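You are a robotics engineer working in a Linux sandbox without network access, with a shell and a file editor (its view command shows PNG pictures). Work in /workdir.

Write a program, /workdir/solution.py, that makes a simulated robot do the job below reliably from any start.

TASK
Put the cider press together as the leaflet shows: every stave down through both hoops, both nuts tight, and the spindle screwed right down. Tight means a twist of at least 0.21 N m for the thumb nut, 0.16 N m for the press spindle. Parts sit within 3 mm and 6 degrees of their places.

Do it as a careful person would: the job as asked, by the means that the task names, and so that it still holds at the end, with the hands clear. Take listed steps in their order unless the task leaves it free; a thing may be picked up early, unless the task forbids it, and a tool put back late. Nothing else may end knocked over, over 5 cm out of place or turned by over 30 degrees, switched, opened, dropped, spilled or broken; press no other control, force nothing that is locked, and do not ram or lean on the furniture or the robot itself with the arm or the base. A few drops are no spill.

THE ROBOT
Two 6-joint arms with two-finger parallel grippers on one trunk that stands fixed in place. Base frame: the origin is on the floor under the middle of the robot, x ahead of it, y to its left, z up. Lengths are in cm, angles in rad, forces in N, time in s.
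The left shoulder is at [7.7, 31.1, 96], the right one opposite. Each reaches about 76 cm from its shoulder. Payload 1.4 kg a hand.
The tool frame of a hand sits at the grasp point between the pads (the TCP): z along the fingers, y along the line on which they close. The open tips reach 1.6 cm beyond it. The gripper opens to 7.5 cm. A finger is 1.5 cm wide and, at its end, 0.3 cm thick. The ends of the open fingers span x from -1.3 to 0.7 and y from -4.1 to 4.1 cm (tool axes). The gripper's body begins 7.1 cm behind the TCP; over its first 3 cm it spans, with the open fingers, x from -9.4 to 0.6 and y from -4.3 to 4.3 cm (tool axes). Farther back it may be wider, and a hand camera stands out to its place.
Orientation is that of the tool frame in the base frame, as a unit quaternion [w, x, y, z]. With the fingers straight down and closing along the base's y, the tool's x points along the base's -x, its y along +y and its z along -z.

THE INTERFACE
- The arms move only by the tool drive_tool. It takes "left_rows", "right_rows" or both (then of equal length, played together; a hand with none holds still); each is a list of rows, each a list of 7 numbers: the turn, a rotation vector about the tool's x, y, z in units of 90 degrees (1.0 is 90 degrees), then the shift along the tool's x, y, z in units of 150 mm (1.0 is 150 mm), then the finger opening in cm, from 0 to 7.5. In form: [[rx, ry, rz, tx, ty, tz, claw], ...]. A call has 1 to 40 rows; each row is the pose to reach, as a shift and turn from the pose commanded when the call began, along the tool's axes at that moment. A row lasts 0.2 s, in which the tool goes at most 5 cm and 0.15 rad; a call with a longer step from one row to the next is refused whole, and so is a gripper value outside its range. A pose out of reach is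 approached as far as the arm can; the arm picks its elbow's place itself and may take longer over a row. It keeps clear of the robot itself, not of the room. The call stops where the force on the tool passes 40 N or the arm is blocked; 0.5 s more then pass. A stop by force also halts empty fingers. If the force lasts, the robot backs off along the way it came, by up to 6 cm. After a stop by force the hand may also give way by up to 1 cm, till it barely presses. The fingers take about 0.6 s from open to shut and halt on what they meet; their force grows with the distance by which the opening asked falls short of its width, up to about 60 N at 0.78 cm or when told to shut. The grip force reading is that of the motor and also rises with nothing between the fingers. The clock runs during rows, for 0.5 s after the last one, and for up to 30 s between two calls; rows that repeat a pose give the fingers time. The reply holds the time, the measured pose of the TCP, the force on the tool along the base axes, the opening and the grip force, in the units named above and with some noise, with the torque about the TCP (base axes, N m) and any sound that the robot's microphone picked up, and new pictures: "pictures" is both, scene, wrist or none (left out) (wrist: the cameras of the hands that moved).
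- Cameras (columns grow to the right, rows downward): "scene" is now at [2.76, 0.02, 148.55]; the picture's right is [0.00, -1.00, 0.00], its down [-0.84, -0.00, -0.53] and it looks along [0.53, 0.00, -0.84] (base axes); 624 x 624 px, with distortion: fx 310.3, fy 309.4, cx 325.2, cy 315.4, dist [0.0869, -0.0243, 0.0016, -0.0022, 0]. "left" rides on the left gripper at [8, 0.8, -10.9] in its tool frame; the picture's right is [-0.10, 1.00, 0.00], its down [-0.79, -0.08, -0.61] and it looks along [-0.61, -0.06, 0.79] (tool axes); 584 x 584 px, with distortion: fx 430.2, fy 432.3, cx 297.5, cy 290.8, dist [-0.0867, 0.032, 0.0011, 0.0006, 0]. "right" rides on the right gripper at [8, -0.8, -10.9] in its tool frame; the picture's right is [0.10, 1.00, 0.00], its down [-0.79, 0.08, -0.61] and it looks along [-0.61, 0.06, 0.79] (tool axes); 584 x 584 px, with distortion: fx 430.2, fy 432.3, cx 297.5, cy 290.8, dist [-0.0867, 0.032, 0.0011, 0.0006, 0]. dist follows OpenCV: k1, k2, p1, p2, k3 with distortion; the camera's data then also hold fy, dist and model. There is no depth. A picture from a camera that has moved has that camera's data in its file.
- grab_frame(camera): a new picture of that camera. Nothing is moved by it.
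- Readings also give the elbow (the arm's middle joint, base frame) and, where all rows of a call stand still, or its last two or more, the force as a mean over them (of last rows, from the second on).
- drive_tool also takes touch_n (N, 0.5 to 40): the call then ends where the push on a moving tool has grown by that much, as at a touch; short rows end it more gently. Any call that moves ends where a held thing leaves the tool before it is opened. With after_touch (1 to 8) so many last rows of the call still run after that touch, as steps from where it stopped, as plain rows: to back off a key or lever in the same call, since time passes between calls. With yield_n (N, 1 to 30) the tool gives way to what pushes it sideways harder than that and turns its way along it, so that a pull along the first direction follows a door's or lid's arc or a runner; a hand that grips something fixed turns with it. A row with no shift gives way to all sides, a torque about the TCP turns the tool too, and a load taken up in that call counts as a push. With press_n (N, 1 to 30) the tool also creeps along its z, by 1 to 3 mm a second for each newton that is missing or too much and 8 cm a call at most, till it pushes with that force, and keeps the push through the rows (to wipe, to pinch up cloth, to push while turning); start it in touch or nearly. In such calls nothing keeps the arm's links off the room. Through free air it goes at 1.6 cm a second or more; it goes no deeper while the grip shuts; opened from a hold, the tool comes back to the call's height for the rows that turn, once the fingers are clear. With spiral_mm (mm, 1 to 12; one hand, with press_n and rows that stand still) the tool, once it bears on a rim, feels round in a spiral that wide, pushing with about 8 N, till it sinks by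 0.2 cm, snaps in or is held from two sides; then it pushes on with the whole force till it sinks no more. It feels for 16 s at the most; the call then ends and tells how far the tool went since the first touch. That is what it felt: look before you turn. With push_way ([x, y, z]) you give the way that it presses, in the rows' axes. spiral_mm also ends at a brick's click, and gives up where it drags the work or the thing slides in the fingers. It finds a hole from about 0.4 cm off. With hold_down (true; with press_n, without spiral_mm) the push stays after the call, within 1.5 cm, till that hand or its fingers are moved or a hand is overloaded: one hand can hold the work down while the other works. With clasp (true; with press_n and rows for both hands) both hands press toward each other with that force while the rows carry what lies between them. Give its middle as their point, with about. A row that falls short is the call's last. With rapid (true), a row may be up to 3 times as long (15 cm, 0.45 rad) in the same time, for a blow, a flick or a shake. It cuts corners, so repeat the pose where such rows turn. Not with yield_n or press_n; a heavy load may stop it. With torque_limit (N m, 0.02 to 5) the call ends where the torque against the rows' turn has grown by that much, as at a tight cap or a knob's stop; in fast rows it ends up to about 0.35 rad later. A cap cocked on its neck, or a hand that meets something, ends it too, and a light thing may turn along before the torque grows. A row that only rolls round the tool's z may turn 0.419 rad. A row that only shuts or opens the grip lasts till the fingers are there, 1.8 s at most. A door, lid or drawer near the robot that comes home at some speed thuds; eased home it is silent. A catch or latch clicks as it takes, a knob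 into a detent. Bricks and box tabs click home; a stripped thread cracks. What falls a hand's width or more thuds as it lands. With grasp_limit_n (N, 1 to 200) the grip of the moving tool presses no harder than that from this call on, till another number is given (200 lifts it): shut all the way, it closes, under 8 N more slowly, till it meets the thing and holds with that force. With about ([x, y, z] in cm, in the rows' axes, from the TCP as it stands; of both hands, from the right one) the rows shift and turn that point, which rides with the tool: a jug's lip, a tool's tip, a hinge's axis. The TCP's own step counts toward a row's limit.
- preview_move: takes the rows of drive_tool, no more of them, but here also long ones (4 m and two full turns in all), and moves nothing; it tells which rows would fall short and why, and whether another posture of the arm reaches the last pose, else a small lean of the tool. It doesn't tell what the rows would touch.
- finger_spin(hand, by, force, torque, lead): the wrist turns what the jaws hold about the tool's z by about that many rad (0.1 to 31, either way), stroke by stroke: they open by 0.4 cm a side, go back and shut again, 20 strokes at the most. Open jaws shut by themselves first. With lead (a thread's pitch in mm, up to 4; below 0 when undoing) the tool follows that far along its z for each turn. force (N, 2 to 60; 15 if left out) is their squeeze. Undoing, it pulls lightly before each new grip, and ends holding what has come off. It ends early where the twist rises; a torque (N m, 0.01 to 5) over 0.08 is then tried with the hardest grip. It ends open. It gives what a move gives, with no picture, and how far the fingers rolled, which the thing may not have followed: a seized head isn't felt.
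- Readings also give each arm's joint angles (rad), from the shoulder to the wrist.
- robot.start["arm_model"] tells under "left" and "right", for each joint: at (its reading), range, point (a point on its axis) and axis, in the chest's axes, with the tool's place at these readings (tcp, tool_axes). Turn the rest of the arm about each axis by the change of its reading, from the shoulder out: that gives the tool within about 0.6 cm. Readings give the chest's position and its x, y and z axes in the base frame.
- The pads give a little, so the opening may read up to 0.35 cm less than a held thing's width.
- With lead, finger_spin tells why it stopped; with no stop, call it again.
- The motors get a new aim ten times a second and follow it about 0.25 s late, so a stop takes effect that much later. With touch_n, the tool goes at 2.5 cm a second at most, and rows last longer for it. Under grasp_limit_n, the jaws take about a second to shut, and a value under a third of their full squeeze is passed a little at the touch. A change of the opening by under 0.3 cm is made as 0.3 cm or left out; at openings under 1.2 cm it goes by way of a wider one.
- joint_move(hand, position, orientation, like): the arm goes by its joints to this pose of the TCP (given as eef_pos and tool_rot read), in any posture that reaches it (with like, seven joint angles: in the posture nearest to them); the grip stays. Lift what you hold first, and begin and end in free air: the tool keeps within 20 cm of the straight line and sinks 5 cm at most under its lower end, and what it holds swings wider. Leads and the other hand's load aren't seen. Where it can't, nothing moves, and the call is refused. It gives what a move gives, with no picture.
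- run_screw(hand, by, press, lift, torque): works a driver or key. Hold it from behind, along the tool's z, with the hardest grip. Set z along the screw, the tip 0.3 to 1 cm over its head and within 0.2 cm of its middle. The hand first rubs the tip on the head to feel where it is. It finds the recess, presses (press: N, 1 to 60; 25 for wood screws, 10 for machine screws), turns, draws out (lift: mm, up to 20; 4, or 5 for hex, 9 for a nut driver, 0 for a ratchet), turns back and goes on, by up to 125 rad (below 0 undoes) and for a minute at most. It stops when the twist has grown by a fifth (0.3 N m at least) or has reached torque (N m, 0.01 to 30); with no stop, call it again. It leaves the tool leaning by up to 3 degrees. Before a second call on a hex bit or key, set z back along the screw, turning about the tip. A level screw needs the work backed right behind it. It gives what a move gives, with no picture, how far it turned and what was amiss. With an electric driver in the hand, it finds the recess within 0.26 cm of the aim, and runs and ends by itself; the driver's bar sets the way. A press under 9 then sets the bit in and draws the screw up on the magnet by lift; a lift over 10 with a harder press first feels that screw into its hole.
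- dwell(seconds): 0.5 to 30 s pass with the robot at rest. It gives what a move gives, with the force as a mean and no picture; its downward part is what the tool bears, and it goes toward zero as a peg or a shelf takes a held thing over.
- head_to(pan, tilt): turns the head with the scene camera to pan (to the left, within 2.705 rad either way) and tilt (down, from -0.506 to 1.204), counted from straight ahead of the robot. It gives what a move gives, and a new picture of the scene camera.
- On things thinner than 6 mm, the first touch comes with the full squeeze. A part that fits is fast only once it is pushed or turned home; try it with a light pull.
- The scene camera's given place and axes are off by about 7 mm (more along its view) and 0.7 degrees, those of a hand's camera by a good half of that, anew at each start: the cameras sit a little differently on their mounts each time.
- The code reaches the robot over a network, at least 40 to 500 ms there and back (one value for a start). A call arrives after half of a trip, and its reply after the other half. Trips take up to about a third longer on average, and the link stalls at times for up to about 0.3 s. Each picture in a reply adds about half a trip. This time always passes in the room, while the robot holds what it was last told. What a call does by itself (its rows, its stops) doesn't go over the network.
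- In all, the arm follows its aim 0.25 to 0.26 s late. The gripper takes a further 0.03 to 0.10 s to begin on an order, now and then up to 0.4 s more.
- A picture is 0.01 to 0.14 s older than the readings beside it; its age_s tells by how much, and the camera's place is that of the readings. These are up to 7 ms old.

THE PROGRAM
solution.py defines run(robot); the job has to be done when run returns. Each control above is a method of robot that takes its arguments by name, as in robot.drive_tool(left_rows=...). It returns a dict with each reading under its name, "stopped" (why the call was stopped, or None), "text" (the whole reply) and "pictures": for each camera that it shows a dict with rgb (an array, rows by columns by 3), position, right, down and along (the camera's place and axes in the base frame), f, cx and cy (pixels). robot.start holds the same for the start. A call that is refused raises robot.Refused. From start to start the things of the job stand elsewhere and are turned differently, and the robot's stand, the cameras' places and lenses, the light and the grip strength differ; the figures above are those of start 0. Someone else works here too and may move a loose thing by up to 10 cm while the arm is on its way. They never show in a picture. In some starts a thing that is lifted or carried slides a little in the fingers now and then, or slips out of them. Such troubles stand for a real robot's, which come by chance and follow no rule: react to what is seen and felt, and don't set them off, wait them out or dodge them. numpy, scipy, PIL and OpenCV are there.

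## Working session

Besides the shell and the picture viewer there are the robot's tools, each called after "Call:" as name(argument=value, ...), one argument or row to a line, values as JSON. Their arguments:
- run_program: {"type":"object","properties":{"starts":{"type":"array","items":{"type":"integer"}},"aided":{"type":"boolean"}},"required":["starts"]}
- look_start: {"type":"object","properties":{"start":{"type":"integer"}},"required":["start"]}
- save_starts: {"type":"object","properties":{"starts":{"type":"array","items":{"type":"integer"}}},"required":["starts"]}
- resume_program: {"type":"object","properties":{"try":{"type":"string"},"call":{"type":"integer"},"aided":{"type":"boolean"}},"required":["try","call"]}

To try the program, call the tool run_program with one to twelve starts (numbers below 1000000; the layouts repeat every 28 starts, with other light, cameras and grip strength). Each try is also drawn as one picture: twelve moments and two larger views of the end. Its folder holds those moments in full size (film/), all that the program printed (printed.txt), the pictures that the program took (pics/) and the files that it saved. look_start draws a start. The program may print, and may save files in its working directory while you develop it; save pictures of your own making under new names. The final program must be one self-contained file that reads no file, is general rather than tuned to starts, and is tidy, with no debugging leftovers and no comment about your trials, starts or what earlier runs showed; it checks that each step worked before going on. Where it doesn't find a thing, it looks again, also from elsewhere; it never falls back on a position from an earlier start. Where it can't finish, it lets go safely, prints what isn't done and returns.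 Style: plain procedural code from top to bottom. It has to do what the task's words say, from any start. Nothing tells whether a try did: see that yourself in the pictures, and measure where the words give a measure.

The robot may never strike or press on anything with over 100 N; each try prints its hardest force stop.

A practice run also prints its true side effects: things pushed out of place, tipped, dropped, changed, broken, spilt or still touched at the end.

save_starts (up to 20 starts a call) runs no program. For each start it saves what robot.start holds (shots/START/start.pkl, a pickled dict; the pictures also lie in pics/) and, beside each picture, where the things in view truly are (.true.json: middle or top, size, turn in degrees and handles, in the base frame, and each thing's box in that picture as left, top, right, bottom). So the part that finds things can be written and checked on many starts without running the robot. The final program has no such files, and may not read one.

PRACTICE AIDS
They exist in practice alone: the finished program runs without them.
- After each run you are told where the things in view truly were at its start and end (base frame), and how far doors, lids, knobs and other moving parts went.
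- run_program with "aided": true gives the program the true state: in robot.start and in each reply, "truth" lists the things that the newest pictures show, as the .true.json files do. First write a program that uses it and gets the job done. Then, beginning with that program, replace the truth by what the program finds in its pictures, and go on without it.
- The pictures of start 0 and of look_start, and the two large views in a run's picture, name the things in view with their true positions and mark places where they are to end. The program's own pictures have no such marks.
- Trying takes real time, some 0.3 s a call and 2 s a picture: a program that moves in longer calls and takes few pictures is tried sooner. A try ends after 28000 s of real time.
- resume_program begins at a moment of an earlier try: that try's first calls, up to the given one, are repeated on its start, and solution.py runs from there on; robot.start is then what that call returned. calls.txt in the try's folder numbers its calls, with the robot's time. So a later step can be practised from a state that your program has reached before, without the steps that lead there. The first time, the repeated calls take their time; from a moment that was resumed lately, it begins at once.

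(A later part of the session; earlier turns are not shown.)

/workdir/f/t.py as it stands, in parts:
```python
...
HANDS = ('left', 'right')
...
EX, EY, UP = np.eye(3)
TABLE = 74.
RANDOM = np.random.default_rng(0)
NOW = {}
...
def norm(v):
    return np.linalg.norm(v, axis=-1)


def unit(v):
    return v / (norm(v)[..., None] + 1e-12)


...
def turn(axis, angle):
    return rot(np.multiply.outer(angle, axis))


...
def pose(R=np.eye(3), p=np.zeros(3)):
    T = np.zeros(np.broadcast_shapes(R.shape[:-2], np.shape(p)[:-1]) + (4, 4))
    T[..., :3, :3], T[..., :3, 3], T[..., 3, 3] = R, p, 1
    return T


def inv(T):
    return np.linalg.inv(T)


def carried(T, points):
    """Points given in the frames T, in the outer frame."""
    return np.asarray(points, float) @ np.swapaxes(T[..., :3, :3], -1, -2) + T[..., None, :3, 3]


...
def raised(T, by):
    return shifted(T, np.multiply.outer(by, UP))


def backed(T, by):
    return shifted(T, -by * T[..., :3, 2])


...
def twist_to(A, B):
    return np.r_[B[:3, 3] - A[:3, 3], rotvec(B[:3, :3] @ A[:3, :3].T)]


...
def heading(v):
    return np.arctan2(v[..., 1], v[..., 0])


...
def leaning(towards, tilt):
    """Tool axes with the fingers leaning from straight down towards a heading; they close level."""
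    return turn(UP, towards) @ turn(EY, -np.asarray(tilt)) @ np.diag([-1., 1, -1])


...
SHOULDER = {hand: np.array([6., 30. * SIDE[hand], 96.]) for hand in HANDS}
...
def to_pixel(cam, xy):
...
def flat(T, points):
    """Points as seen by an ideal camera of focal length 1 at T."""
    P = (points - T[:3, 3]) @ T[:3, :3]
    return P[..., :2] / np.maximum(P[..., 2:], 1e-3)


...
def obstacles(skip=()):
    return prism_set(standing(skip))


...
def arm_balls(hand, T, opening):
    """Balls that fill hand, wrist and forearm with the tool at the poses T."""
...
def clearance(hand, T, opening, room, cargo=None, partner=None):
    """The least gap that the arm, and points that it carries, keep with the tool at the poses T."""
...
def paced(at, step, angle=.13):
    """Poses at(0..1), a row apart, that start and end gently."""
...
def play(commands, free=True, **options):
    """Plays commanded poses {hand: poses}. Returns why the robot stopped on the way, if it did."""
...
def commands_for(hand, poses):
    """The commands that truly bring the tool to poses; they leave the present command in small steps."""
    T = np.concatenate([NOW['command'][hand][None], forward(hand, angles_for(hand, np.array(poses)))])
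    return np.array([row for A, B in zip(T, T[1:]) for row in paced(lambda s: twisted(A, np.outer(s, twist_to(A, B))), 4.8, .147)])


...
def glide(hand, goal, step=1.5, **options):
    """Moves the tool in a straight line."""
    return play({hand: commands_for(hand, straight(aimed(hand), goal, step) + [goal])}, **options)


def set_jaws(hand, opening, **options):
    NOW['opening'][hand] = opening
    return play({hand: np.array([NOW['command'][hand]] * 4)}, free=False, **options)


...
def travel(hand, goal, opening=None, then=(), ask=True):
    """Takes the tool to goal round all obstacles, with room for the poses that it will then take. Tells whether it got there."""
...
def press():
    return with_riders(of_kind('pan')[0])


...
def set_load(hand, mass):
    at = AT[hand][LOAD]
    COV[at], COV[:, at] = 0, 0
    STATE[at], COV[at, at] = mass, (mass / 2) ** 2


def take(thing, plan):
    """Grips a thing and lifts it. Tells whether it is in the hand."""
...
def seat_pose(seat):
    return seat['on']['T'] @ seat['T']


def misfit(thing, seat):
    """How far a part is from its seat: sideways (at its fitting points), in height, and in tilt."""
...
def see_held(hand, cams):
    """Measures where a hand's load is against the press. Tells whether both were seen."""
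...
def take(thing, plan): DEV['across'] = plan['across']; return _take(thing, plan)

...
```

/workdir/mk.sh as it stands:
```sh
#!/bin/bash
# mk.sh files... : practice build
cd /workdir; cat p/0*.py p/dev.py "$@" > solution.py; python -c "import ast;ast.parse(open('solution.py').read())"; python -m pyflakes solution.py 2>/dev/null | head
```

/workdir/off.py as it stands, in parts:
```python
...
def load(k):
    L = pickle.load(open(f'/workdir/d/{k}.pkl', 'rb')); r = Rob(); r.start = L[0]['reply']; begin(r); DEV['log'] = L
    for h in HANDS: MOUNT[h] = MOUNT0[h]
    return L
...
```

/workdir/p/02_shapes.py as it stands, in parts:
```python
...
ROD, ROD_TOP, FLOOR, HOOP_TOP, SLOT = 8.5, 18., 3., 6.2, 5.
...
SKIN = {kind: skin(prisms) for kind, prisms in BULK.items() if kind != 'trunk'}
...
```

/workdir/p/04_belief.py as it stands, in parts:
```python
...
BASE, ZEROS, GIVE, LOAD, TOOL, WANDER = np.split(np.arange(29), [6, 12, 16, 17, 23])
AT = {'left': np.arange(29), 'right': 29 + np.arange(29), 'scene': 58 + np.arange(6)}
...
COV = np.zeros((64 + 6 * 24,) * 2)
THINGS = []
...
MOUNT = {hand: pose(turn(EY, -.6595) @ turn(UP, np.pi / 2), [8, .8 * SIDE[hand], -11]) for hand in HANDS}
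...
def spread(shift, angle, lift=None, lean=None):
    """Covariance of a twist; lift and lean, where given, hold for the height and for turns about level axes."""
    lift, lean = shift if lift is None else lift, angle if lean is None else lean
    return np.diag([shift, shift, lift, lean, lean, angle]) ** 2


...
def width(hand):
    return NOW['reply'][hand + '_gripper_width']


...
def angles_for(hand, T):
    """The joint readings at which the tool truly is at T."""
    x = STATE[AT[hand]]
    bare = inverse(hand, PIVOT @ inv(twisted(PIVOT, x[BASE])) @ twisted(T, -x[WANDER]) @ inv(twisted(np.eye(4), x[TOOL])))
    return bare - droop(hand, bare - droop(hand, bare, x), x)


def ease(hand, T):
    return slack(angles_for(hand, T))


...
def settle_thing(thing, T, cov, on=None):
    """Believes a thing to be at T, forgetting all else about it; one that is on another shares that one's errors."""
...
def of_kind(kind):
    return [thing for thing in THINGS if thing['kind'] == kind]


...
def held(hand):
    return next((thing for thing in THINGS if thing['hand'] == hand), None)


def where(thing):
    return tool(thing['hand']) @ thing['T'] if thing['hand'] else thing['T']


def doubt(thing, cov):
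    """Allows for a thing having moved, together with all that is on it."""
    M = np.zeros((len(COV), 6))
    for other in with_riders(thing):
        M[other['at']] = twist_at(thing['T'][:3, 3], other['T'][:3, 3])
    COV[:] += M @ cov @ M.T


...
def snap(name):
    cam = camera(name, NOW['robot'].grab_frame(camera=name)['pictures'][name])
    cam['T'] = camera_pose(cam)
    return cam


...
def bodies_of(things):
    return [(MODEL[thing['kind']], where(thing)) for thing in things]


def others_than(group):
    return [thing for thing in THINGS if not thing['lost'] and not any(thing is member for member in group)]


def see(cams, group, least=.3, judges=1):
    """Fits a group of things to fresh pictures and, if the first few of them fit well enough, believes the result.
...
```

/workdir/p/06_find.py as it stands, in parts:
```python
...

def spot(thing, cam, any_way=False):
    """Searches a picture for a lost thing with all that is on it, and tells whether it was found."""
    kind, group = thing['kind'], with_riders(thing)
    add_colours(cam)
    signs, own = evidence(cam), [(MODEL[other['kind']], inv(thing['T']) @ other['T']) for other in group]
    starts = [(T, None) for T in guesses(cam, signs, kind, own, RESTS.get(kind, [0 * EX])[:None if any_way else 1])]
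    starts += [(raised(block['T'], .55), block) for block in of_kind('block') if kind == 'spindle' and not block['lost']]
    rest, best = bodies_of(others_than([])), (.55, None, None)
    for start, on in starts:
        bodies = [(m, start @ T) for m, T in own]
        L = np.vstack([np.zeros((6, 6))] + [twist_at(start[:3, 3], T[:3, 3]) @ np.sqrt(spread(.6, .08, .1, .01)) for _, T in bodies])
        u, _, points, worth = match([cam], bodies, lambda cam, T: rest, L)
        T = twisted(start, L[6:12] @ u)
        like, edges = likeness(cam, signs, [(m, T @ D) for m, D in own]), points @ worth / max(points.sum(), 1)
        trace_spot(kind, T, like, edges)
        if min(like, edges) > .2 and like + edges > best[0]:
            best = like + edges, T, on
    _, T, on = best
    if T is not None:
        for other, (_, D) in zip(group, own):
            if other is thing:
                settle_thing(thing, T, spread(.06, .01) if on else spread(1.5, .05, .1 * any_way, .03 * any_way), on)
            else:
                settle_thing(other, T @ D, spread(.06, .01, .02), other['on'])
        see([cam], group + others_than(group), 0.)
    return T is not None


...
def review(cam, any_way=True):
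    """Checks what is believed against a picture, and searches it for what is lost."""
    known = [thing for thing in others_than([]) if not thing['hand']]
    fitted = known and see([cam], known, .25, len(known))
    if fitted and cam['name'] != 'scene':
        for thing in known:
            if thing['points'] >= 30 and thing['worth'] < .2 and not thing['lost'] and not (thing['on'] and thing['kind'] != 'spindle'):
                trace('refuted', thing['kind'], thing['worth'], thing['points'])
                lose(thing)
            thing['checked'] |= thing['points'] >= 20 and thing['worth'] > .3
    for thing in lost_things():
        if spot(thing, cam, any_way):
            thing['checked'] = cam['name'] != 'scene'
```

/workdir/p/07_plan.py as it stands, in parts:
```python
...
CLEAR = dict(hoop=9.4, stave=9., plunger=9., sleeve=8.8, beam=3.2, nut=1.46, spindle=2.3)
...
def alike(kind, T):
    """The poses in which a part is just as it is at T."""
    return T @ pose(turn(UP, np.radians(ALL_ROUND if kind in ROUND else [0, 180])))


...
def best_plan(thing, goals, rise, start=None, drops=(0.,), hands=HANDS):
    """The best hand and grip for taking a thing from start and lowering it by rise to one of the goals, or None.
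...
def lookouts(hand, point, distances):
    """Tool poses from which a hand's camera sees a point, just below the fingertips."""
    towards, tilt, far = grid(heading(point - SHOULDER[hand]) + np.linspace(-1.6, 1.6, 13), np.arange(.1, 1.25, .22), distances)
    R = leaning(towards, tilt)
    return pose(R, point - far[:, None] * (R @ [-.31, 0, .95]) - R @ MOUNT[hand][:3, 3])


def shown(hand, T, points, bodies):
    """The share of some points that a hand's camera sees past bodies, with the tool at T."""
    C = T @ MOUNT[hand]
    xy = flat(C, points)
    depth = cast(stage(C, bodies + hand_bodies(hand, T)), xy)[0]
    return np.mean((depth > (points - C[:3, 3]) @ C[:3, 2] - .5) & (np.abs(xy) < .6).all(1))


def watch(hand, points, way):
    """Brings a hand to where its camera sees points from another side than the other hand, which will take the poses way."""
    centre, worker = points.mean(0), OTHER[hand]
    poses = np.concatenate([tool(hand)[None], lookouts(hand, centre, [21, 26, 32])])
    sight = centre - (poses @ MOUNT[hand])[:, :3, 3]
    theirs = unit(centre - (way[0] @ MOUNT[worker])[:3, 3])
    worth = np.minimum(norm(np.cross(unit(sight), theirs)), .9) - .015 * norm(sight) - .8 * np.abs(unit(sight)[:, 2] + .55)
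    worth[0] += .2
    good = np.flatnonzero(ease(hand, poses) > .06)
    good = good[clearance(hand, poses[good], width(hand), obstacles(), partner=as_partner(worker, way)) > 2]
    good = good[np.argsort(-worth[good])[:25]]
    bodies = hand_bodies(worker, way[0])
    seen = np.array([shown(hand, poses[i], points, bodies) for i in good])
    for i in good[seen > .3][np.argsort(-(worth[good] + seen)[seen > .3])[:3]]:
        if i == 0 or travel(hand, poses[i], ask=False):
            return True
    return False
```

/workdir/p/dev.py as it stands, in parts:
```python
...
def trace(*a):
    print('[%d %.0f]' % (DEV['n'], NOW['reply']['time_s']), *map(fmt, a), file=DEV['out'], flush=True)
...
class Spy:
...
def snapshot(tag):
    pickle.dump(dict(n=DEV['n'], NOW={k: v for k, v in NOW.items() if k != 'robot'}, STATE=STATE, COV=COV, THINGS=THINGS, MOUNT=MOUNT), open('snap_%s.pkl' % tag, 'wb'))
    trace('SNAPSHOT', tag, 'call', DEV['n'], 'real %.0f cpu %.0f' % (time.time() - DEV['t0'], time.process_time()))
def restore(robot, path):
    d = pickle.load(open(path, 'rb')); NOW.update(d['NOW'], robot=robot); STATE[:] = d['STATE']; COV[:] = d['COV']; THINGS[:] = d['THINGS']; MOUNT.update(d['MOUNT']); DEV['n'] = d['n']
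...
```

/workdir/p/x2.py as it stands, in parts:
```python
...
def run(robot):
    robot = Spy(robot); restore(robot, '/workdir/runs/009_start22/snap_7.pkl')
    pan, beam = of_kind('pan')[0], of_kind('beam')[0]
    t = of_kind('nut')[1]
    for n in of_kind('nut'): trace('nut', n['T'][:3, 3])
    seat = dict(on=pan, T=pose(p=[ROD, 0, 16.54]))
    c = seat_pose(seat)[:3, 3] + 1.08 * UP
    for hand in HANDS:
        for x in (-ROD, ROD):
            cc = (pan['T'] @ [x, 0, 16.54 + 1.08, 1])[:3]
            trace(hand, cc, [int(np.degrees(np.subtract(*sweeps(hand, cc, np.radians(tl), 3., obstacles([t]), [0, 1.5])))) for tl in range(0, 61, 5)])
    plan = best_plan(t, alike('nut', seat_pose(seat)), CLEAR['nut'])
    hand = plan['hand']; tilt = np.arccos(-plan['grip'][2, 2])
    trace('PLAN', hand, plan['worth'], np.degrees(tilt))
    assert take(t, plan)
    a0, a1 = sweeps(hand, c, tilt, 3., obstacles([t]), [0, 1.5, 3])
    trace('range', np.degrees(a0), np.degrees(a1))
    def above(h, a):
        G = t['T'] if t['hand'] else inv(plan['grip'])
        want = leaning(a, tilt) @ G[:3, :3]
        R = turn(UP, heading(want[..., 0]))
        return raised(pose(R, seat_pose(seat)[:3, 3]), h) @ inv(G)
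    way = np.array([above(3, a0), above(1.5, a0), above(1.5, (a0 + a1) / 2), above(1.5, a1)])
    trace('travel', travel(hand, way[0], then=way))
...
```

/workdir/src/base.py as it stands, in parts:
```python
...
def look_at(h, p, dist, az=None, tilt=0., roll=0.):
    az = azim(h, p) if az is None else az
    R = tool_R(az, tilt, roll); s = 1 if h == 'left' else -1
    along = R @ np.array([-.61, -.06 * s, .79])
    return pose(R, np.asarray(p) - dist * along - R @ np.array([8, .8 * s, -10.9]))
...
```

View /workdir/v/a.png

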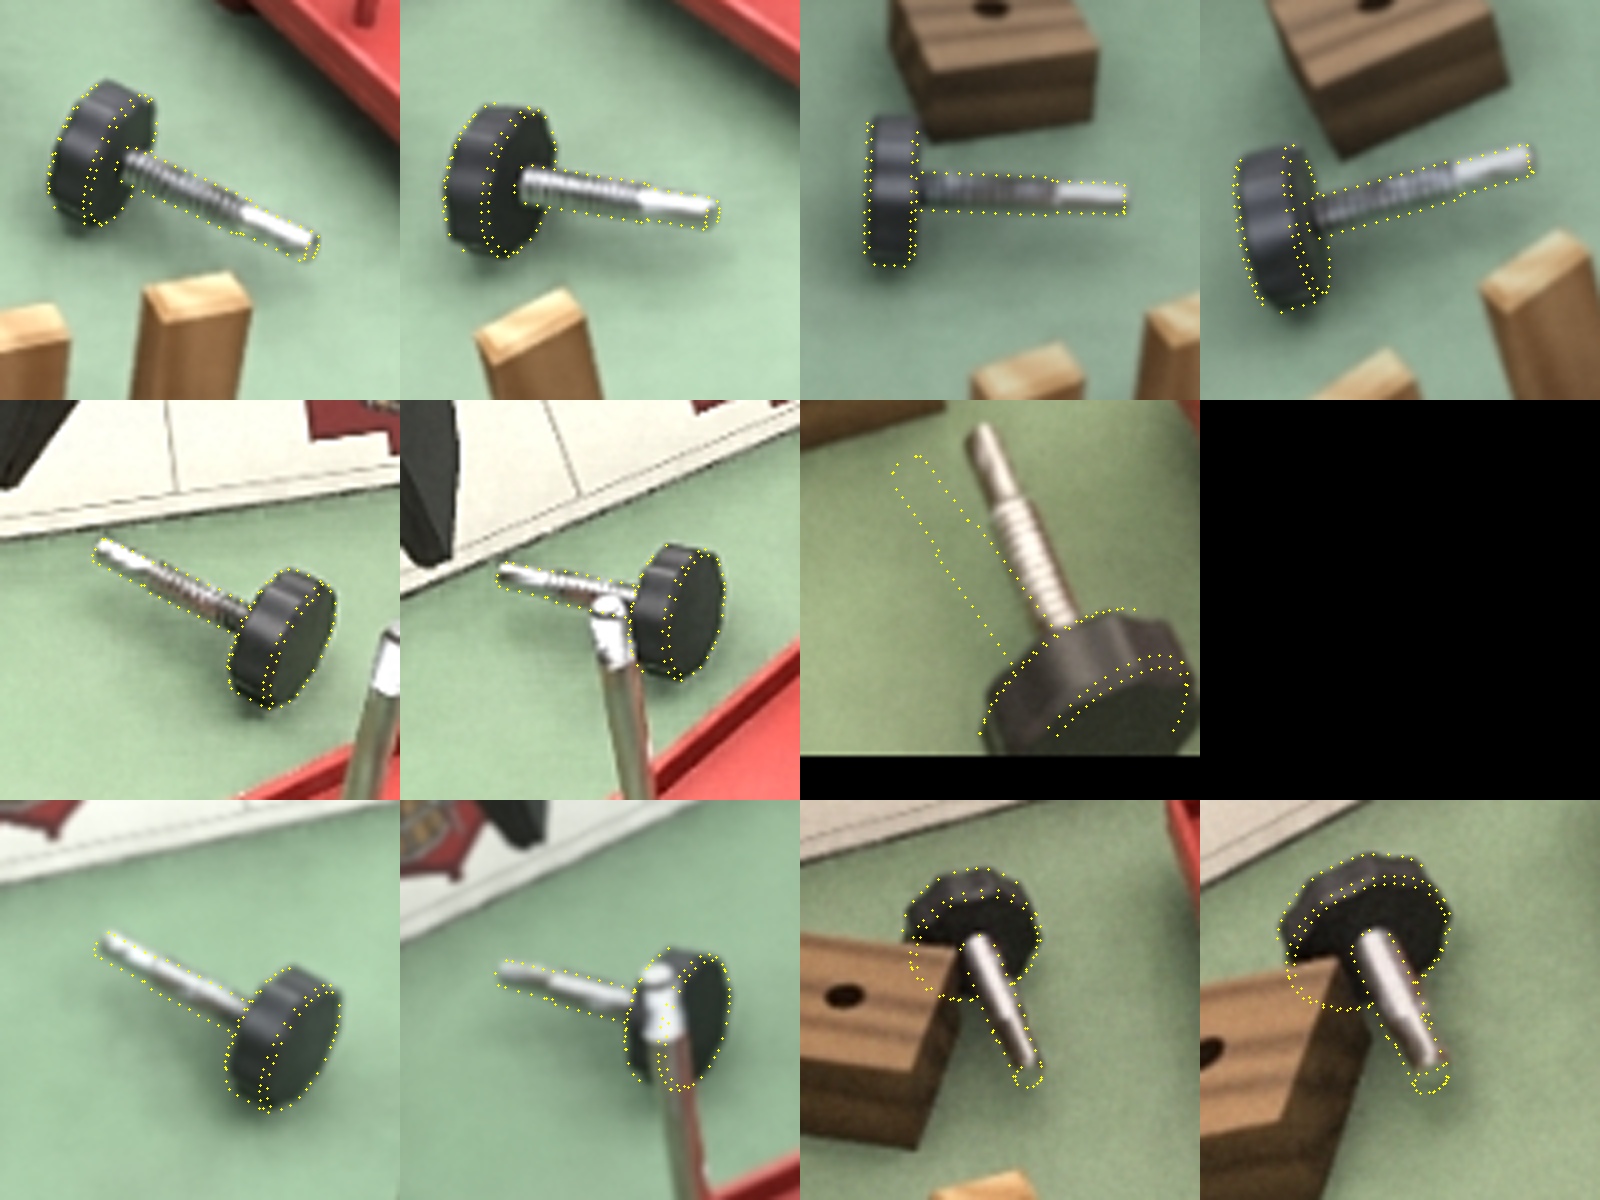

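```bash
cd /workdir && python - <<'E'
import re
s = open('p/06_find.py').read()
s = s.replace('''def spot(thing, cam, any_way=False):''', '''def framed(cam, kind, T):
    """Tells whether nearly all of a thing lies inside a picture."""
    uv = to_pixel(cam, flat(cam['T'], carried(T, SKIN[kind])))
    return ((uv > 8) & (uv < cam['size'] - 8)).all(1).mean() > (.3 if kind == 'leaflet' else .9)


def spot(thing, cam, any_way=False):''')
s = s.replace("if min(like, edges) > .2 and like + edges > best[0]:", "if min(like, edges) > .2 and like + edges > best[0] and framed(cam, kind, T):")
s = s.replace('''        for thing in known:
            if thing['points'] >= 30 and thing['worth'] < .2 and not thing['lost'] and not (thing['on'] and thing['kind'] != 'spindle'):
''', '''        for thing in known:
            if not framed(cam, thing['kind'], thing['T']) or norm(thing['T'][:3, 3] - cam['T'][:3, 3]) > 60:
                continue
            if thing['points'] >= 30 and thing['worth'] < .2 and not thing['lost'] and not (thing['on'] and thing['kind'] != 'spindle'):
''')
open('p/06_find.py', 'w').write(s)
s = open('p/07_plan.py').read()
s = s.replace('''def watch(hand, points, way):''', '''def look_at(points, distances, hands=HANDS):
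    """Takes a picture of some points from well above the table, with the empty hand that sees them best, or returns None."""
    centre, room, bodies, options = points.mean(0), obstacles(), bodies_of(others_than([])), []
    for hand in hands:
        poses = lookouts(hand, centre, distances)
        poses = poses[ease(hand, poses) > .08]
        balls, radii = arm_balls(hand, poses, 7.5)
        poses = poses[((balls[..., 2] - radii).min(-1) > TABLE + 13) & (clearance(hand, poses, 7.5, room) > 2.9)]
        sight = centre - (poses @ MOUNT[hand])[:, :3, 3]
        worth = -.02 * norm(sight) - np.abs(unit(sight)[:, 2] + .75) + RANDOM.uniform(0, .3, len(poses))
        options += [(worth[i] + shown(hand, poses[i], points, bodies), hand, poses[i]) for i in np.argsort(-worth)[:15] if not held(hand)]
    for _, hand, T in sorted(options, key=lambda option: -option[0])[:4]:
        if travel(hand, T, 7.5):
            return snap(hand)
    return None


def watch(hand, points, way):''')
open('p/07_plan.py', 'w').write(s)
s = open('p/x2.py').read()
s = s.replace('''    pan, beam = of_kind('pan')[0], of_kind('beam')[0]
''', '''    pan, beam = of_kind('pan')[0], of_kind('beam')[0]
    for t in THINGS: t.update(lost=False, checked=True)
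    _, table, walls = pickle.load(open('/workdir/d/things22.pkl', 'rb')); NOW.update(table=table, walls=walls, tint={}, green=False)
''')
s = s.replace('''    plan = best_plan(t, alike('nut', seat_pose(seat)), CLEAR['nut'])
    hand = plan['hand']; tilt = np.arccos(-plan['grip'][2, 2])
    trace('PLAN', hand, plan['worth'], np.degrees(tilt))
    assert take(t, plan)
''', '''    for _ in range(3):
        plan = best_plan(t, alike('nut', seat_pose(seat)), CLEAR['nut'])
        hand = plan['hand']; tilt = np.arccos(-plan['grip'][2, 2])
        trace('PLAN', hand, plan['worth'], np.degrees(tilt))
        if take(t, plan): break
        if t['lost']:
            review(look_at(t['T'][:3, 3] + np.r_[np.eye(3), -np.eye(3)] * [8, 8, 0], [30, 38]), False); trace('found', t['lost'], t['T'][:3, 3])
    assert t['hand']
    snapshot('taken')
''')
open('p/x2.py', 'w').write(s)
E
./mk.sh p/x2.py
```

```text
(no output)
```

Call:
resume_program(
  try="009_start22",
  call=182,
  aided=true,
)

```text
start 22: the program ran to its end; ended at 381 s after 27 calls; force stops 0; side effects: cp nut0 is still touched; picture: runs/015_start22/film.png
truly, at the start (base frame, cm): press pan middle [45.1, 7.0, 83.0], turned -83.0 degrees; hoop frame middle [55.4, -29.9, 77.1], turned -100.0 degrees; stave middle [36.3, 51.1, 79.1], turned -88.0 degrees; stave middle [36.5, 46.5, 79.1], turned -88.0 degrees; stave middle [36.7, 41.9, 79.1], turned -88.0 degrees; stave middle [36.9, 37.3, 79.1], turned -88.0 degrees; stave middle [37.1, 32.7, 79.1], turned -88.0 degrees; stave middle [41.5, 51.3, 79.1], turned -88.0 degrees; stave middle [41.7, 46.7, 79.1], turned -88.0 degrees; stave middle [41.9, 42.1, 79.1], turned -88.0 degrees; stave middle [42.1, 37.5, 79.1], turned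 -88.0 degrees; stave middle [42.3, 33.0, 79.1], turned -88.0 degrees; wooden plunger middle [34.1, -13.1, 79.2], turned -85.0 degrees; crossbeam middle [26.5, 8.4, 75.1], turned 90.0 degrees; spacer sleeve middle [32.6, -31.6, 76.8], turned -50.0 degrees; spacer sleeve middle [26.5, -12.8, 76.8], turned 81.0 degrees
truly, at the end (base frame, cm): press pan middle [45.1, 7.0, 83.0], turned -83.0 degrees; hoop frame middle [46.5, 7.1, 80.1], turned -83.0 degrees; stave middle [47.1, 2.1, 81.5], turned -173.0 degrees; stave middle [49.9, 3.4, 81.5], turned -137.0 degrees; stave middle [51.4, 6.1, 81.5], turned -99.0 degrees; stave middle [36.9, 37.3, 79.1], turned -88.0 degrees; stave middle [37.1, 32.7, 79.1], turned -88.0 degrees; stave middle [41.5, 51.3, 79.1], turned -88.0 degrees; stave middle [41.7, 46.7, 79.1], turned -88.0 degrees; stave middle [41.9, 42.1, 79.1], turned -88.0 degrees; stave middle [42.1, 37.5, 79.1], turned -88.0 degrees; stave middle [42.3, 33.0, 79.1], turned -88.0 degrees; wooden plunger middle [46.5, 7.1, 82.2], turned -109.0 degrees; crossbeam middle [46.5, 7.2, 89.9], turned 97.0 degrees; spacer sleeve middle [45.4, 15.6, 86.0], turned -43.0 degrees; spacer sleeve middle [47.6, -1.3, 86.0], turned 42.0 degrees
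time_s: 380.9
left_eef_pos: [39.83, 13.96, 101.32]
left_tool_rot: [0.389, 0.462, 0.747, -0.278]
left_wrist_force: [0.0, 0.3, 0.0]
left_ft_torque: [-0.01, -0.01, 0.05]
left_gripper_width: 4.0
left_grip_force: 0.1
left_joint angles: [0.176, -0.068, 0.0, 1.984, 0.527, 0.789, -0.632]
left_elbow: [6.2, 29.99, 122.31]
right_eef_pos: [47.34, -0.31, 93.85]
right_tool_rot: [0.273, 0.277, 0.92, -0.051]
right_wrist_force: [-2.3, -4.8, -4.3]
right_ft_torque: [-0.06, 0.1, 0.02]
right_gripper_width: 2.88
right_grip_force: 54.4
right_joint angles: [0.714, 0.843, 0.0, 0.815, 1.255, 2.091, 1.237]
right_elbow: [22.39, -15.79, 113.61]
right joints allow a turn about the tool's z of: [0.698, -0.524]
chest position: [0.01, -0.01, 95.99]
chest axes: [[1.0, 0.0, -0.0001], [0.0, 1.0, 0.0], [0.0001, 0.0, 1.0]]
head pan, tilt: [0.134, 1.047]
```

```bash
cd /workdir && cut -c1-250 runs/015_start22/out.txt; ls runs/015_start22/o runs/015_start22/pics
```

```text
[182 328] nut [35.01 -37.61 74.00]
[182 328] nut [49.40 -13.43 74.00]
[182 328] left [45.43 15.60 91.62] (235 230 230 220 210 195 190 180 180 170 170 160 160)
[182 328] left [47.63 -1.26 91.62] (0 0 0 0 70 110 130 135 140 140 104 105 100)
[182 328] right [45.43 15.60 91.62] (0 0 0 0 0 0 0 0 59 80 79 80 80)
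[182 328] right [47.63 -1.26 91.62] (0 0 0 20 115 130 140 145 150 150 150 145 145)
[182 328] PLAN right 0.77 30.00
[183 328] newkey right joints allow a turn about the tool's z of [0.698, -1.047]
[184 334]   see1 r nut:104/0.00 |u|=0.1
[184 334]   see2 r nut:110/0.00 |u|=0.3
[186 338]   see3 r pan:300/0.60 hoo:585/0.47 plu:35/0.63 bea:2/0.06 sle:13/0.69 sta:22/0.42 spi:6/0.08 |u|=1.2
[186 338]     spot nut [50.27 -22.88 73.98] -0 0.94 0.55
[186 338]     spot nut [79.30 22.40 74.00] 0 0.20 0.00
[186 338]     spot nut [70.00 15.40 73.99] -0 0.18 0.02
[186 338]     spot nut [76.50 18.20 74.00] 0 0.00 0.00
[186 338]     spot nut [80.00 18.90 74.00] 0 0.01 0.00
[186 338]     spot nut [91.89 6.30 74.00] 0 0.26 0.01
[186 338]     spot nut [73.70 16.10 74.00] 0 0.02 0.00
[186 338]     spot nut [74.40 11.90 74.00] 0 0.00 0.00
[186 338]     spot nut [79.98 14.02 74.00] 0 0.00 0.00
[186 338]     spot nut [82.68 16.27 74.00] -0 0.06 0.01
[186 338]   see4 r nut:111/0.55 pan:300/0.60 hoo:585/0.47 plu:34/0.64 bea:2/0.06 sle:13/0.70 sta:21/0.44 spi:6/0.09 |u|=0.7
[186 338]     truth-belief nut [-0.08 0.08 0.02] tilt 0 pan [-0.04 0.05 -0.00]
[186 338] found False [50.28 -22.88 73.98]
[186 338] PLAN right 0.76 30.00
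[188 343]   see5 r nut:105/0.51 |u|=1.2
[188 343]     truth-belief nut [-0.10 0.16 0.02] tilt 0 pan [-0.04 0.06 -0.00]
[189 346] at grip nut [0.07 -0.04 0.07 0.00 -0.00 -0.01] (-1.50 -0.30 0.40)
[190 346] newkey left_mean force [0.8, -0.39, -0.04]
[190 346] newkey right_mean force [-1.34, -0.03, 1.32]
[190 348] width 2.88 3.00 55.10
[191 349] SNAPSHOT taken call 191 real 21 cpu 3
[191 349] range 99.62 -30.38
[192 349] newkey left joints allow a turn about the tool's z of [2.269, -2.094]
[193 361] travel True
[196 366]   see6 r+l nut:197/0.44 pan:347/0.60 hoo:784/0.54 plu:7/0.43 sta:27/0.53 sta:74/0.58 sta:47/0.41 bea:344/0.67 sle:31/0.85 |u|=2.5
[196 366]     truth-belief nut [0.04 0.00 -0.10] tilt 0 pan [0.01 0.04 -0.00]
[196 366] hoverTrue (0.43 3.06 0.01) F (1.80 0.40 -0.50) M (-0.02 -0.01 -0.03) w 2.88 None
[199 367]   see7 r+l nut:197/0.44 pan:323/0.64 hoo:820/0.53 plu:8/0.42 sta:29/0.51 sta:81/0.57 sta:46/0.41 bea:381/0.63 sle:48/0.76 |u|=2.1
[199 367]     truth-belief nut [0.07 -0.03 -0.06] tilt 0 pan [0.02 0.04 -0.00]
[199 367] overTrue (0.20 1.92 0.01) F (3.70 0.50 0.10) M (-0.04 0.03 -0.06) w 2.88 None
[200 370] near (0.07 1.63 0.01) F (2.40 1.60 0.10) M (-0.02 0.00 0.04) w 2.88 None
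[200 370] SNAPSHOT near call 200 real 48 cpu 5
[201 372] felt (0.06 0.91 0.00) F (3.60 3.10 1.20) M (-0.08 -0.04 0.01) w 2.88 None
[203 372]   see8 r+l nut:198/0.49 pan:311/0.65 hoo:837/0.54 plu:8/0.45 sta:31/0.50 sta:85/0.56 sta:46/0.39 bea:399/0.61 sle:56/0.75 |u|=1.4
[203 372]     truth-belief nut [0.08 -0.00 -0.13] tilt 0 pan [0.03 0.06 -0.00]
[203 372] feltTrue (0.02 0.89 0.01) F (3.60 3.10 1.20) M (-0.08 -0.04 0.01) w 2.88 None
[203 372] SNAPSHOT felt call 203 real 55 cpu 5
[204 375] turn (0.09 0.88 0.00) F (4.30 2.80 -0.40) M (-0.15 0.10 0.07) w 2.88 None
[205 377] turn (0.08 0.85 0.00) F (-0.30 -0.10 -3.40) M (-0.11 0.01 0.06) w 2.88 None
[206 379] turn (0.12 0.85 0.01) F (-0.90 -2.00 -4.70) M (0.07 -0.09 0.04) w 2.88 None
[207 381] turn (0.13 0.82 0.01) F (-2.30 -4.80 -4.30) M (-0.06 0.10 0.02) w 2.88 None
[209 381]   see9 r+l nut:190/0.49 pan:74/0.64 hoo:173/0.47 plu:22/0.44 sta:111/0.49 sta:15/0.47 sta:14/0.50 bea:520/0.65 sle:62/0.82 |u|=1.8
[209 381]     truth-belief nut [0.05 0.03 -0.09] tilt 0 pan [0.02 0.05 -0.00]
[209 381] turnedTrue (0.03 0.85 0.00) F (-2.30 -4.80 -4.30) M (-0.06 0.10 0.02) w 2.88 None
[209 381] SNAPSHOT turned call 209 real 76 cpu 6
runs/015_start22/o:
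001.jpg
002.jpg
003.jpg
004.jpg
005.jpg
006.jpg
007.jpg
008.jpg
009.jpg

runs/015_start22/pics:
217_right.json
217_right.png
219_right.json
219_right.png
221_right.json
221_right.png
223_right.json
223_right.png
232_right.json
232_right.png
233_left.json
233_left.png
235_right.json
235_right.png
236_left.json
236_left.png
239_right.json
239_right.png
240_left.json
240_left.png
245_right.json
245_right.png
246_left.json
246_left.png
```

```bash
cd /workdir && cat crop.py mont.py; python mont.py v/a.png 3 1 runs/015_start22/pics/{235_right,239_right,245_right,236_left,240_left,246_left}.png
```

```text
import sys, numpy as np, cv2
# usage: crop.py out ncol scale file:x0:y0:w:h ...  (coordinates in the upright picture)
out=sys.argv[1]; nc=int(sys.argv[2]); sc=float(sys.argv[3]); tiles=[]
for a in sys.argv[4:]:
    f,*b=a.split(':'); x,y,w,h=map(int,b)
    im=cv2.imread(f)
    if ('left' in f or 'right' in f) and '/pics/' in f: im=im[::-1,::-1]
    im=cv2.resize(im[y:y+h,x:x+w],None,fx=sc,fy=sc,interpolation=cv2.INTER_CUBIC); tiles.append(im)
H=max(t.shape[0] for t in tiles); W=max(t.shape[1] for t in tiles)
tiles=[np.pad(t,((0,H-t.shape[0]),(0,W-t.shape[1]),(0,0))) for t in tiles]
while len(tiles)%nc: tiles.append(tiles[0]*0)
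cv2.imwrite(out,np.vstack([np.hstack(tiles[k:k+nc]) for k in range(0,len(tiles),nc)]))
import sys, numpy as np, cv2
# usage: mont.py out ncol scale files...
out=sys.argv[1]; nc=int(sys.argv[2]); sc=float(sys.argv[3]); tiles=[]
for f in sys.argv[4:]:
    im=cv2.imread(f)
    if ('left' in f or 'right' in f) and '/pics/' in f: im=im[::-1,::-1]
    im=cv2.resize(im,(int(584*sc),int(584*sc)),interpolation=cv2.INTER_CUBIC if sc>1 else cv2.INTER_AREA)
    cv2.putText(im,f.split('/')[-1][:-4],(5,20),0,.6,(0,255,255),2); tiles.append(im)
while len(tiles)%nc: tiles.append(tiles[0]*0)
cv2.imwrite(out,np.vstack([np.hstack(tiles[k:k+nc]) for k in range(0,len(tiles),nc)]))
```

View /workdir/v/a.png

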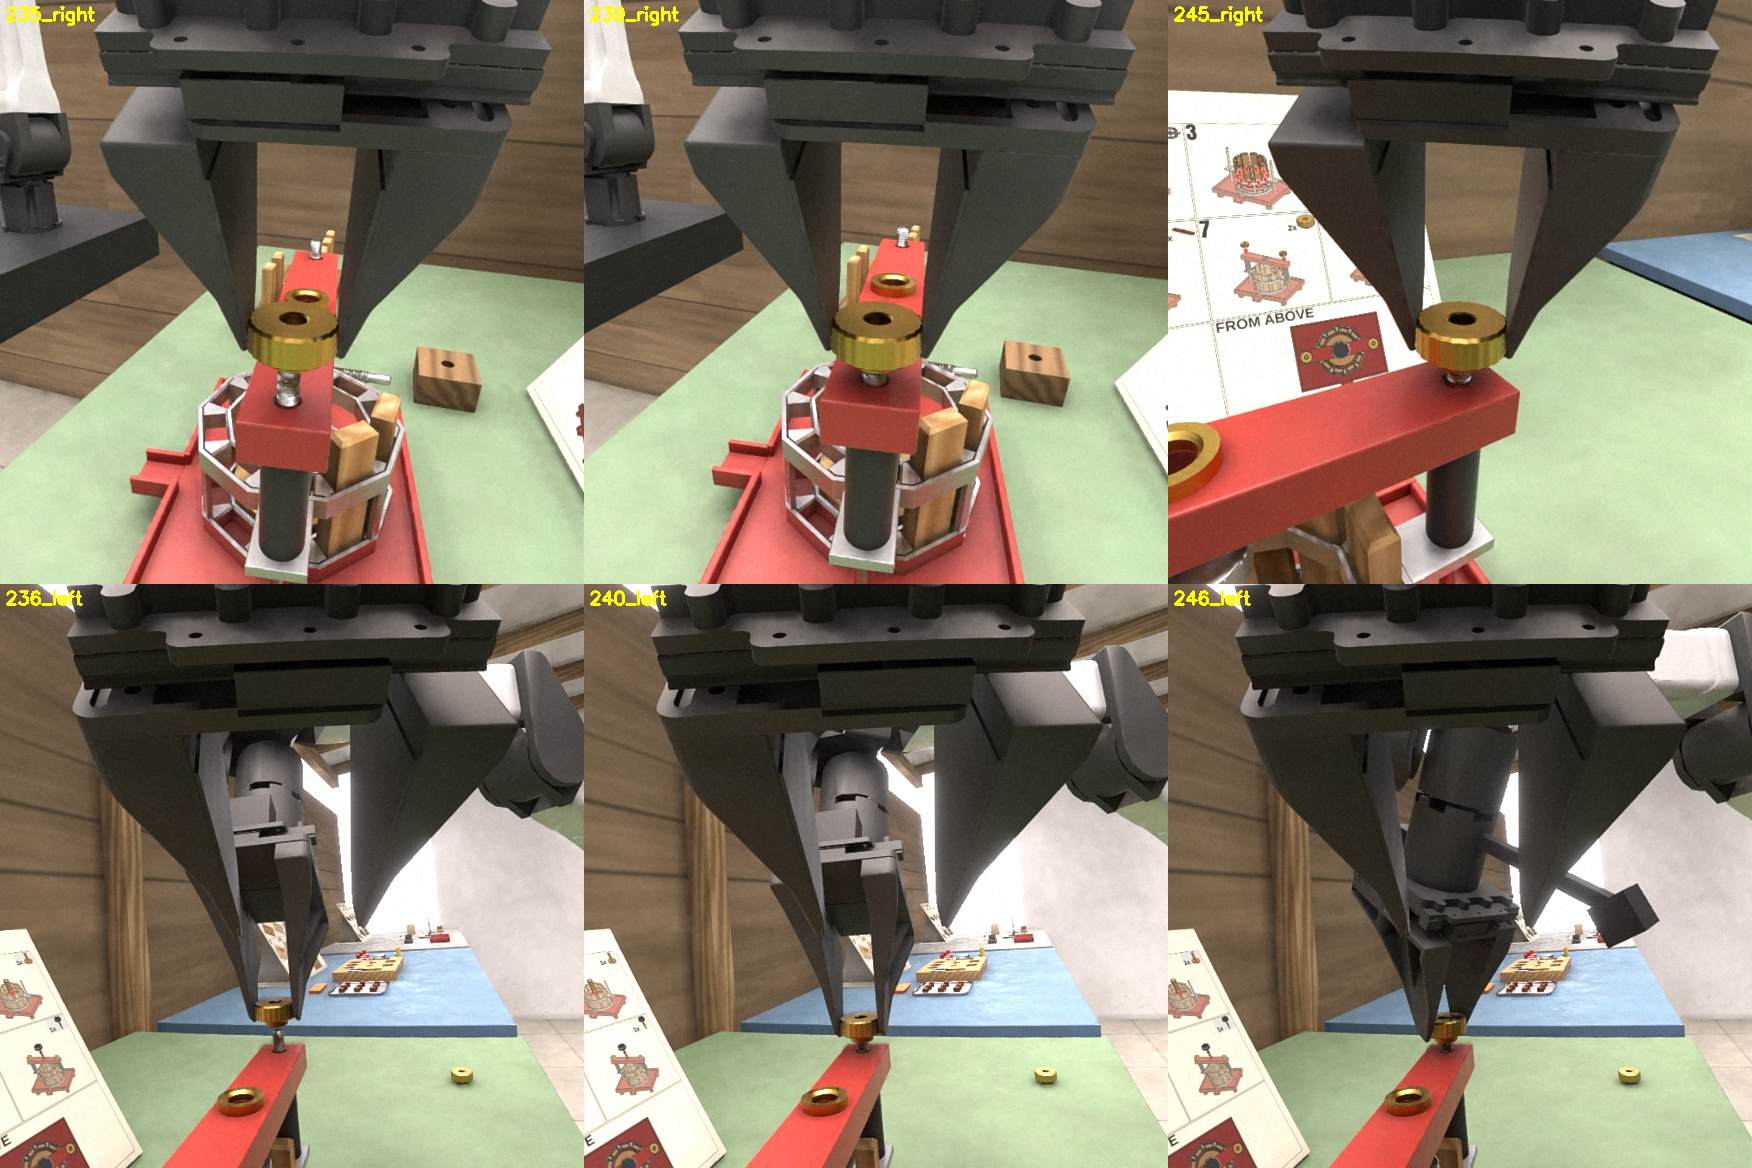

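```bash
cd /workdir && cat > p/x4.py <<'E'
def sweeps(hand, centre, tilt, across, room, heights):
    a = heading(centre - SHOULDER[hand]) + np.radians(np.arange(-180, 181, 5))
    T = raised(backed(pose(leaning(a, tilt), centre), 1.), np.array(heights)[:, None])
    good = ease(hand, T).min(0) > .06
    good[good] = clearance(hand, T[:, good], across + 1., room).min(0, initial=9) > .15
    good[1:] &= np.abs(np.diff(angles_for(hand, T[0]), axis=0)).max(1) < .3
    edges = np.flatnonzero(np.diff(np.r_[0, good, 0])).reshape(-1, 2)
    if not len(edges): return 0., 0.
    i, j = edges[np.diff(edges).argmax()]
    return a[j - 1], a[i]

def run(robot):
    robot = Spy(robot); restore(robot, '/workdir/runs/015_start22/snap_felt.pkl')
    pan, hand = of_kind('pan')[0], 'right'
    t = held(hand)
    seat = dict(on=pan, T=pose(p=[ROD, 0, 16.54]))
    a0, a1, tilt = np.radians(99.6), np.radians(-30.4), np.radians(30)
    def grip(h, a): return backed(pose(leaning(a, tilt), seat_pose(seat)[:3, 3] + (h + 1.08) * UP), 1.)
    def above(h, a):
        G = t['T']
        want = leaning(a, tilt) @ G[:3, :3]
        return raised(pose(turn(UP, heading(want[..., 0])), seat_pose(seat)[:3, 3]), h) @ inv(G)
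    def state(tag):
        r = NOW['reply']; trace(tag, misfit(t, seat), 'F', r[hand + '_wrist_force'], 'M', r[hand + '_ft_torque'], 'w', width(hand), r['stopped'])
    def look(tag):
        COV[AT[hand][WANDER], AT[hand][WANDER]] += np.repeat([.1, .004], 3) ** 2
        ok = see_held(hand, [snap(e) for e in HANDS]); state(tag + str(ok))
    for h in (.7, .4, .1, -.2):
        glide(hand, above(h, a0), .15, free=False); state('down %.1f' % h)
    look('felt')
    aa = np.linspace(a0, a1, 5)
    for p, q in zip(aa, aa[1:]):
        play({hand: commands_for(hand, [above(0, a) for a in np.linspace(p, q, 8)[1:]])}, free=False, torque_limit=.3); state('turn')
    look('turned')
    set_jaws(hand, 4.); state('open')
    settle_thing(t, where(t), spread(.1, .01, .2)); set_load(hand, 0)
    def look(tag):
        doubt(t, spread(.03, .005, .1)); ok = see([snap(e) for e in HANDS], [t] + press()); state(tag + str(ok))
    look('open')
    for k in range(3):
        h = misfit(t, seat)[1]
        play({hand: commands_for(hand, [grip(h, a) for a in np.linspace(a1, a0, 22)])}); state('back')
        set_jaws(hand, 0.); state('shut')
        if play({hand: commands_for(hand, [grip(h - .05, a) for a in np.linspace(a0, a1, 28)])}, free=False, torque_limit=.2): break
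        state('turn')
        set_jaws(hand, 4.); look('open')
    snapshot('s')
E
./mk.sh p/x4.py
```

```text
(no output)
```

Call:
resume_program(
  try="015_start22",
  call=203,
  aided=true,
)

```text
start 22: the program ran to its end; ended at 438 s after 30 calls; force stops 0; side effects: cp nut0 is still touched; picture: runs/016_start22/film.png
truly, at the start (base frame, cm): press pan middle [45.1, 7.0, 83.0], turned -83.0 degrees; hoop frame middle [55.4, -29.9, 77.1], turned -100.0 degrees; stave middle [36.3, 51.1, 79.1], turned -88.0 degrees; stave middle [36.5, 46.5, 79.1], turned -88.0 degrees; stave middle [36.7, 41.9, 79.1], turned -88.0 degrees; stave middle [36.9, 37.3, 79.1], turned -88.0 degrees; stave middle [37.1, 32.7, 79.1], turned -88.0 degrees; stave middle [41.5, 51.3, 79.1], turned -88.0 degrees; stave middle [41.7, 46.7, 79.1], turned -88.0 degrees; stave middle [41.9, 42.1, 79.1], turned -88.0 degrees; stave middle [42.1, 37.5, 79.1], turned -88.0 degrees; stave middle [42.3, 33.0, 79.1], turned -88.0 degrees; wooden plunger middle [34.1, -13.1, 79.2], turned -85.0 degrees; crossbeam middle [26.5, 8.4, 75.1], turned 90.0 degrees; spacer sleeve middle [32.6, -31.6, 76.8], turned -50.0 degrees; spacer sleeve middle [26.5, -12.8, 76.8], turned 81.0 degrees
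truly, at the end (base frame, cm): press pan middle [45.1, 7.0, 83.0], turned -83.0 degrees; hoop frame middle [46.5, 7.1, 80.1], turned -83.0 degrees; stave middle [47.1, 2.1, 81.5], turned -173.0 degrees; stave middle [49.9, 3.4, 81.5], turned -137.0 degrees; stave middle [51.4, 6.1, 81.5], turned -99.0 degrees; stave middle [36.9, 37.3, 79.1], turned -88.0 degrees; stave middle [37.1, 32.7, 79.1], turned -88.0 degrees; stave middle [41.5, 51.3, 79.1], turned -88.0 degrees; stave middle [41.7, 46.7, 79.1], turned -88.0 degrees; stave middle [41.9, 42.1, 79.1], turned -88.0 degrees; stave middle [42.1, 37.5, 79.1], turned -88.0 degrees; stave middle [42.3, 33.0, 79.1], turned -88.0 degrees; wooden plunger middle [46.5, 7.1, 82.2], turned -109.0 degrees; crossbeam middle [46.5, 7.2, 89.9], turned 97.0 degrees; spacer sleeve middle [45.4, 15.6, 86.0], turned -43.0 degrees; spacer sleeve middle [47.6, -1.3, 86.0], turned 42.0 degrees
```

```bash
cd /workdir && cut -c1-200 runs/016_start22/out.txt | grep -v "see[0-9]\|truth"
```

```text
[204 372] newkey right joints allow a turn about the tool's z of [1.047, -0.873]
[204 374] down 0.7 (0.04 0.79 0.01) F (4.00 2.30 4.20) M (-0.11 0.01 0.02) w 2.88 None
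[205 375] down 0.4 (0.08 0.72 0.00) F (3.30 1.10 7.80) M (-0.12 0.08 0.05) w 2.88 None
[206 376] down 0.1 (0.14 0.68 0.01) F (2.50 0.00 9.40) M (-0.16 0.15 0.01) w 2.88 None
[207 377] down -0.2 (0.15 0.62 0.01) F (2.00 -1.50 11.50) M (-0.11 0.14 -0.03) w 2.88 None
[209 377] feltTrue (0.05 0.88 0.01) F (2.00 -1.50 11.50) M (-0.11 0.14 -0.03) w 2.88 None
[210 380] turn (0.13 0.70 0.01) F (0.50 -2.70 13.80) M (-0.07 0.17 0.09) w 2.88 None
[211 382] turn (0.09 0.63 0.01) F (-4.30 -3.20 10.50) M (-0.03 0.12 0.06) w 2.84 None
[212 384] turn (0.11 0.65 0.02) F (-1.90 -1.00 7.10) M (-0.22 0.14 0.10) w 2.84 None
[213 386] turn (0.13 0.62 0.01) F (-3.60 -2.10 4.60) M (-0.03 0.08 0.09) w 2.84 None
[215 386] turnedTrue (0.06 0.83 0.00) F (-3.60 -2.10 4.60) M (-0.03 0.08 0.09) w 2.84 None
[216 386] newkey left_mean force [-0.08, 0.05, 0.1]
[216 386] newkey right_mean force [-1.06, -0.85, 1.74]
[216 389] open (0.08 0.52 0.00) F (-0.30 -1.30 1.40) M (-0.01 -0.01 0.01) w 3.96 None
[218 389] openTrue (0.05 0.85 0.00) F (-0.30 -1.30 1.40) M (-0.01 -0.01 0.01) w 3.96 None
[219 394] back (0.05 0.85 0.00) F (-5.80 -3.60 -2.40) M (0.00 0.01 -0.04) w 3.96 None
[220 396] shut (0.05 0.85 0.00) F (3.80 2.20 2.50) M (-0.17 0.34 0.03) w 2.84 None
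[221 402] turn (0.05 0.85 0.00) F (-4.60 -5.80 -6.20) M (0.16 -0.25 0.02) w 2.84 None
[224 404] openTrue (0.05 0.81 0.00) F (2.30 2.20 0.30) M (-0.01 0.01 -0.01) w 4.03 None
[225 410] back (0.05 0.81 0.00) F (4.60 2.30 1.30) M (-0.04 0.02 -0.03) w 4.03 None
[226 411] shut (0.05 0.81 0.00) F (0.30 -0.10 0.10) M (-0.02 -0.02 0.01) w 2.88 None
[227 420] turn (0.05 0.81 0.00) F (-3.20 -5.70 -5.40) M (0.11 -0.05 0.07) w 2.88 None
[230 421] openTrue (0.04 0.77 0.00) F (1.00 0.20 0.30) M (0.03 0.00 0.01) w 4.00 None
[231 427] back (0.04 0.77 0.00) F (-5.50 -1.40 -1.80) M (-0.03 -0.06 -0.06) w 4.00 None
[232 429] shut (0.04 0.77 0.00) F (-1.50 -0.50 0.30) M (-0.03 0.06 0.02) w 2.88 None
[233 429] newkey stopped in row 28 (right hand) the torque grew by the amount asked; the commanded pose is now the measured one
[233 438] STOP (right) stopped in row 28 (right hand): the torque grew by the amount asked; the commanded pose is now the measured one ((2.00 3.60 3.40))
[233 438] SNAPSHOT s call 233 real 158 cpu 3
```

```bash
cd /workdir && python - <<'E'
s = open('p/x4.py').read()
s = s[:s.index('    for h in (.7, .4')].replace('015_start22/snap_felt', '016_start22/snap_s').replace("t = held(hand)", "t = max(of_kind('nut'), key=lambda t: t['T'][2, 3])")
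s += '''    def look(tag):
        doubt(t, spread(.03, .005, .1)); ok = see([snap(hand)], [t] + press()); state(tag + str(ok))
    set_jaws(hand, 4.6)
    h = misfit(t, seat)[1]
    def arc(h0, h1, a0, a1, step): return commands_for(hand, paced(lambda s: np.array([grip(h0 + k * (h1 - h0), a0 + k * (a1 - a0)) for k in s]), 5, step))
    for k in range(25):
        play({hand: arc(h, h, a1, a0, .14)})
        if k % 3 == 0 or h < .15: look('back %d ' % k); h = misfit(t, seat)[1]
        if h < .1: break
        set_jaws(hand, 0., grasp_limit_n=15); state('shut')
        stopped = play({hand: arc(h, h - .045, a0, a1, .14)}, free=False, torque_limit=.3); state('turn')
        h -= .045
        set_jaws(hand, 4.6)
        if stopped: break
    snapshot('s')
    for k in range(4):
        set_jaws(hand, 0., grasp_limit_n=15); state('shut')
        aa = np.linspace(a0, a1, 9)
        for p, q in zip(aa, aa[1:]):
            play({hand: arc(h, h, p, q, .06)}, free=False); state('step %.0f' % np.degrees(twist_to(NOW['command'][hand], NOW['reading'][hand])[5]))
        set_jaws(hand, 4.6)
        play({hand: arc(h, h, a1, a0, .14)})
        look('back'); h = misfit(t, seat)[1]
    snapshot('t')
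'''
open('p/x5.py', 'w').write(s)
E
./mk.sh p/x5.py
```

```text
(no output)
```

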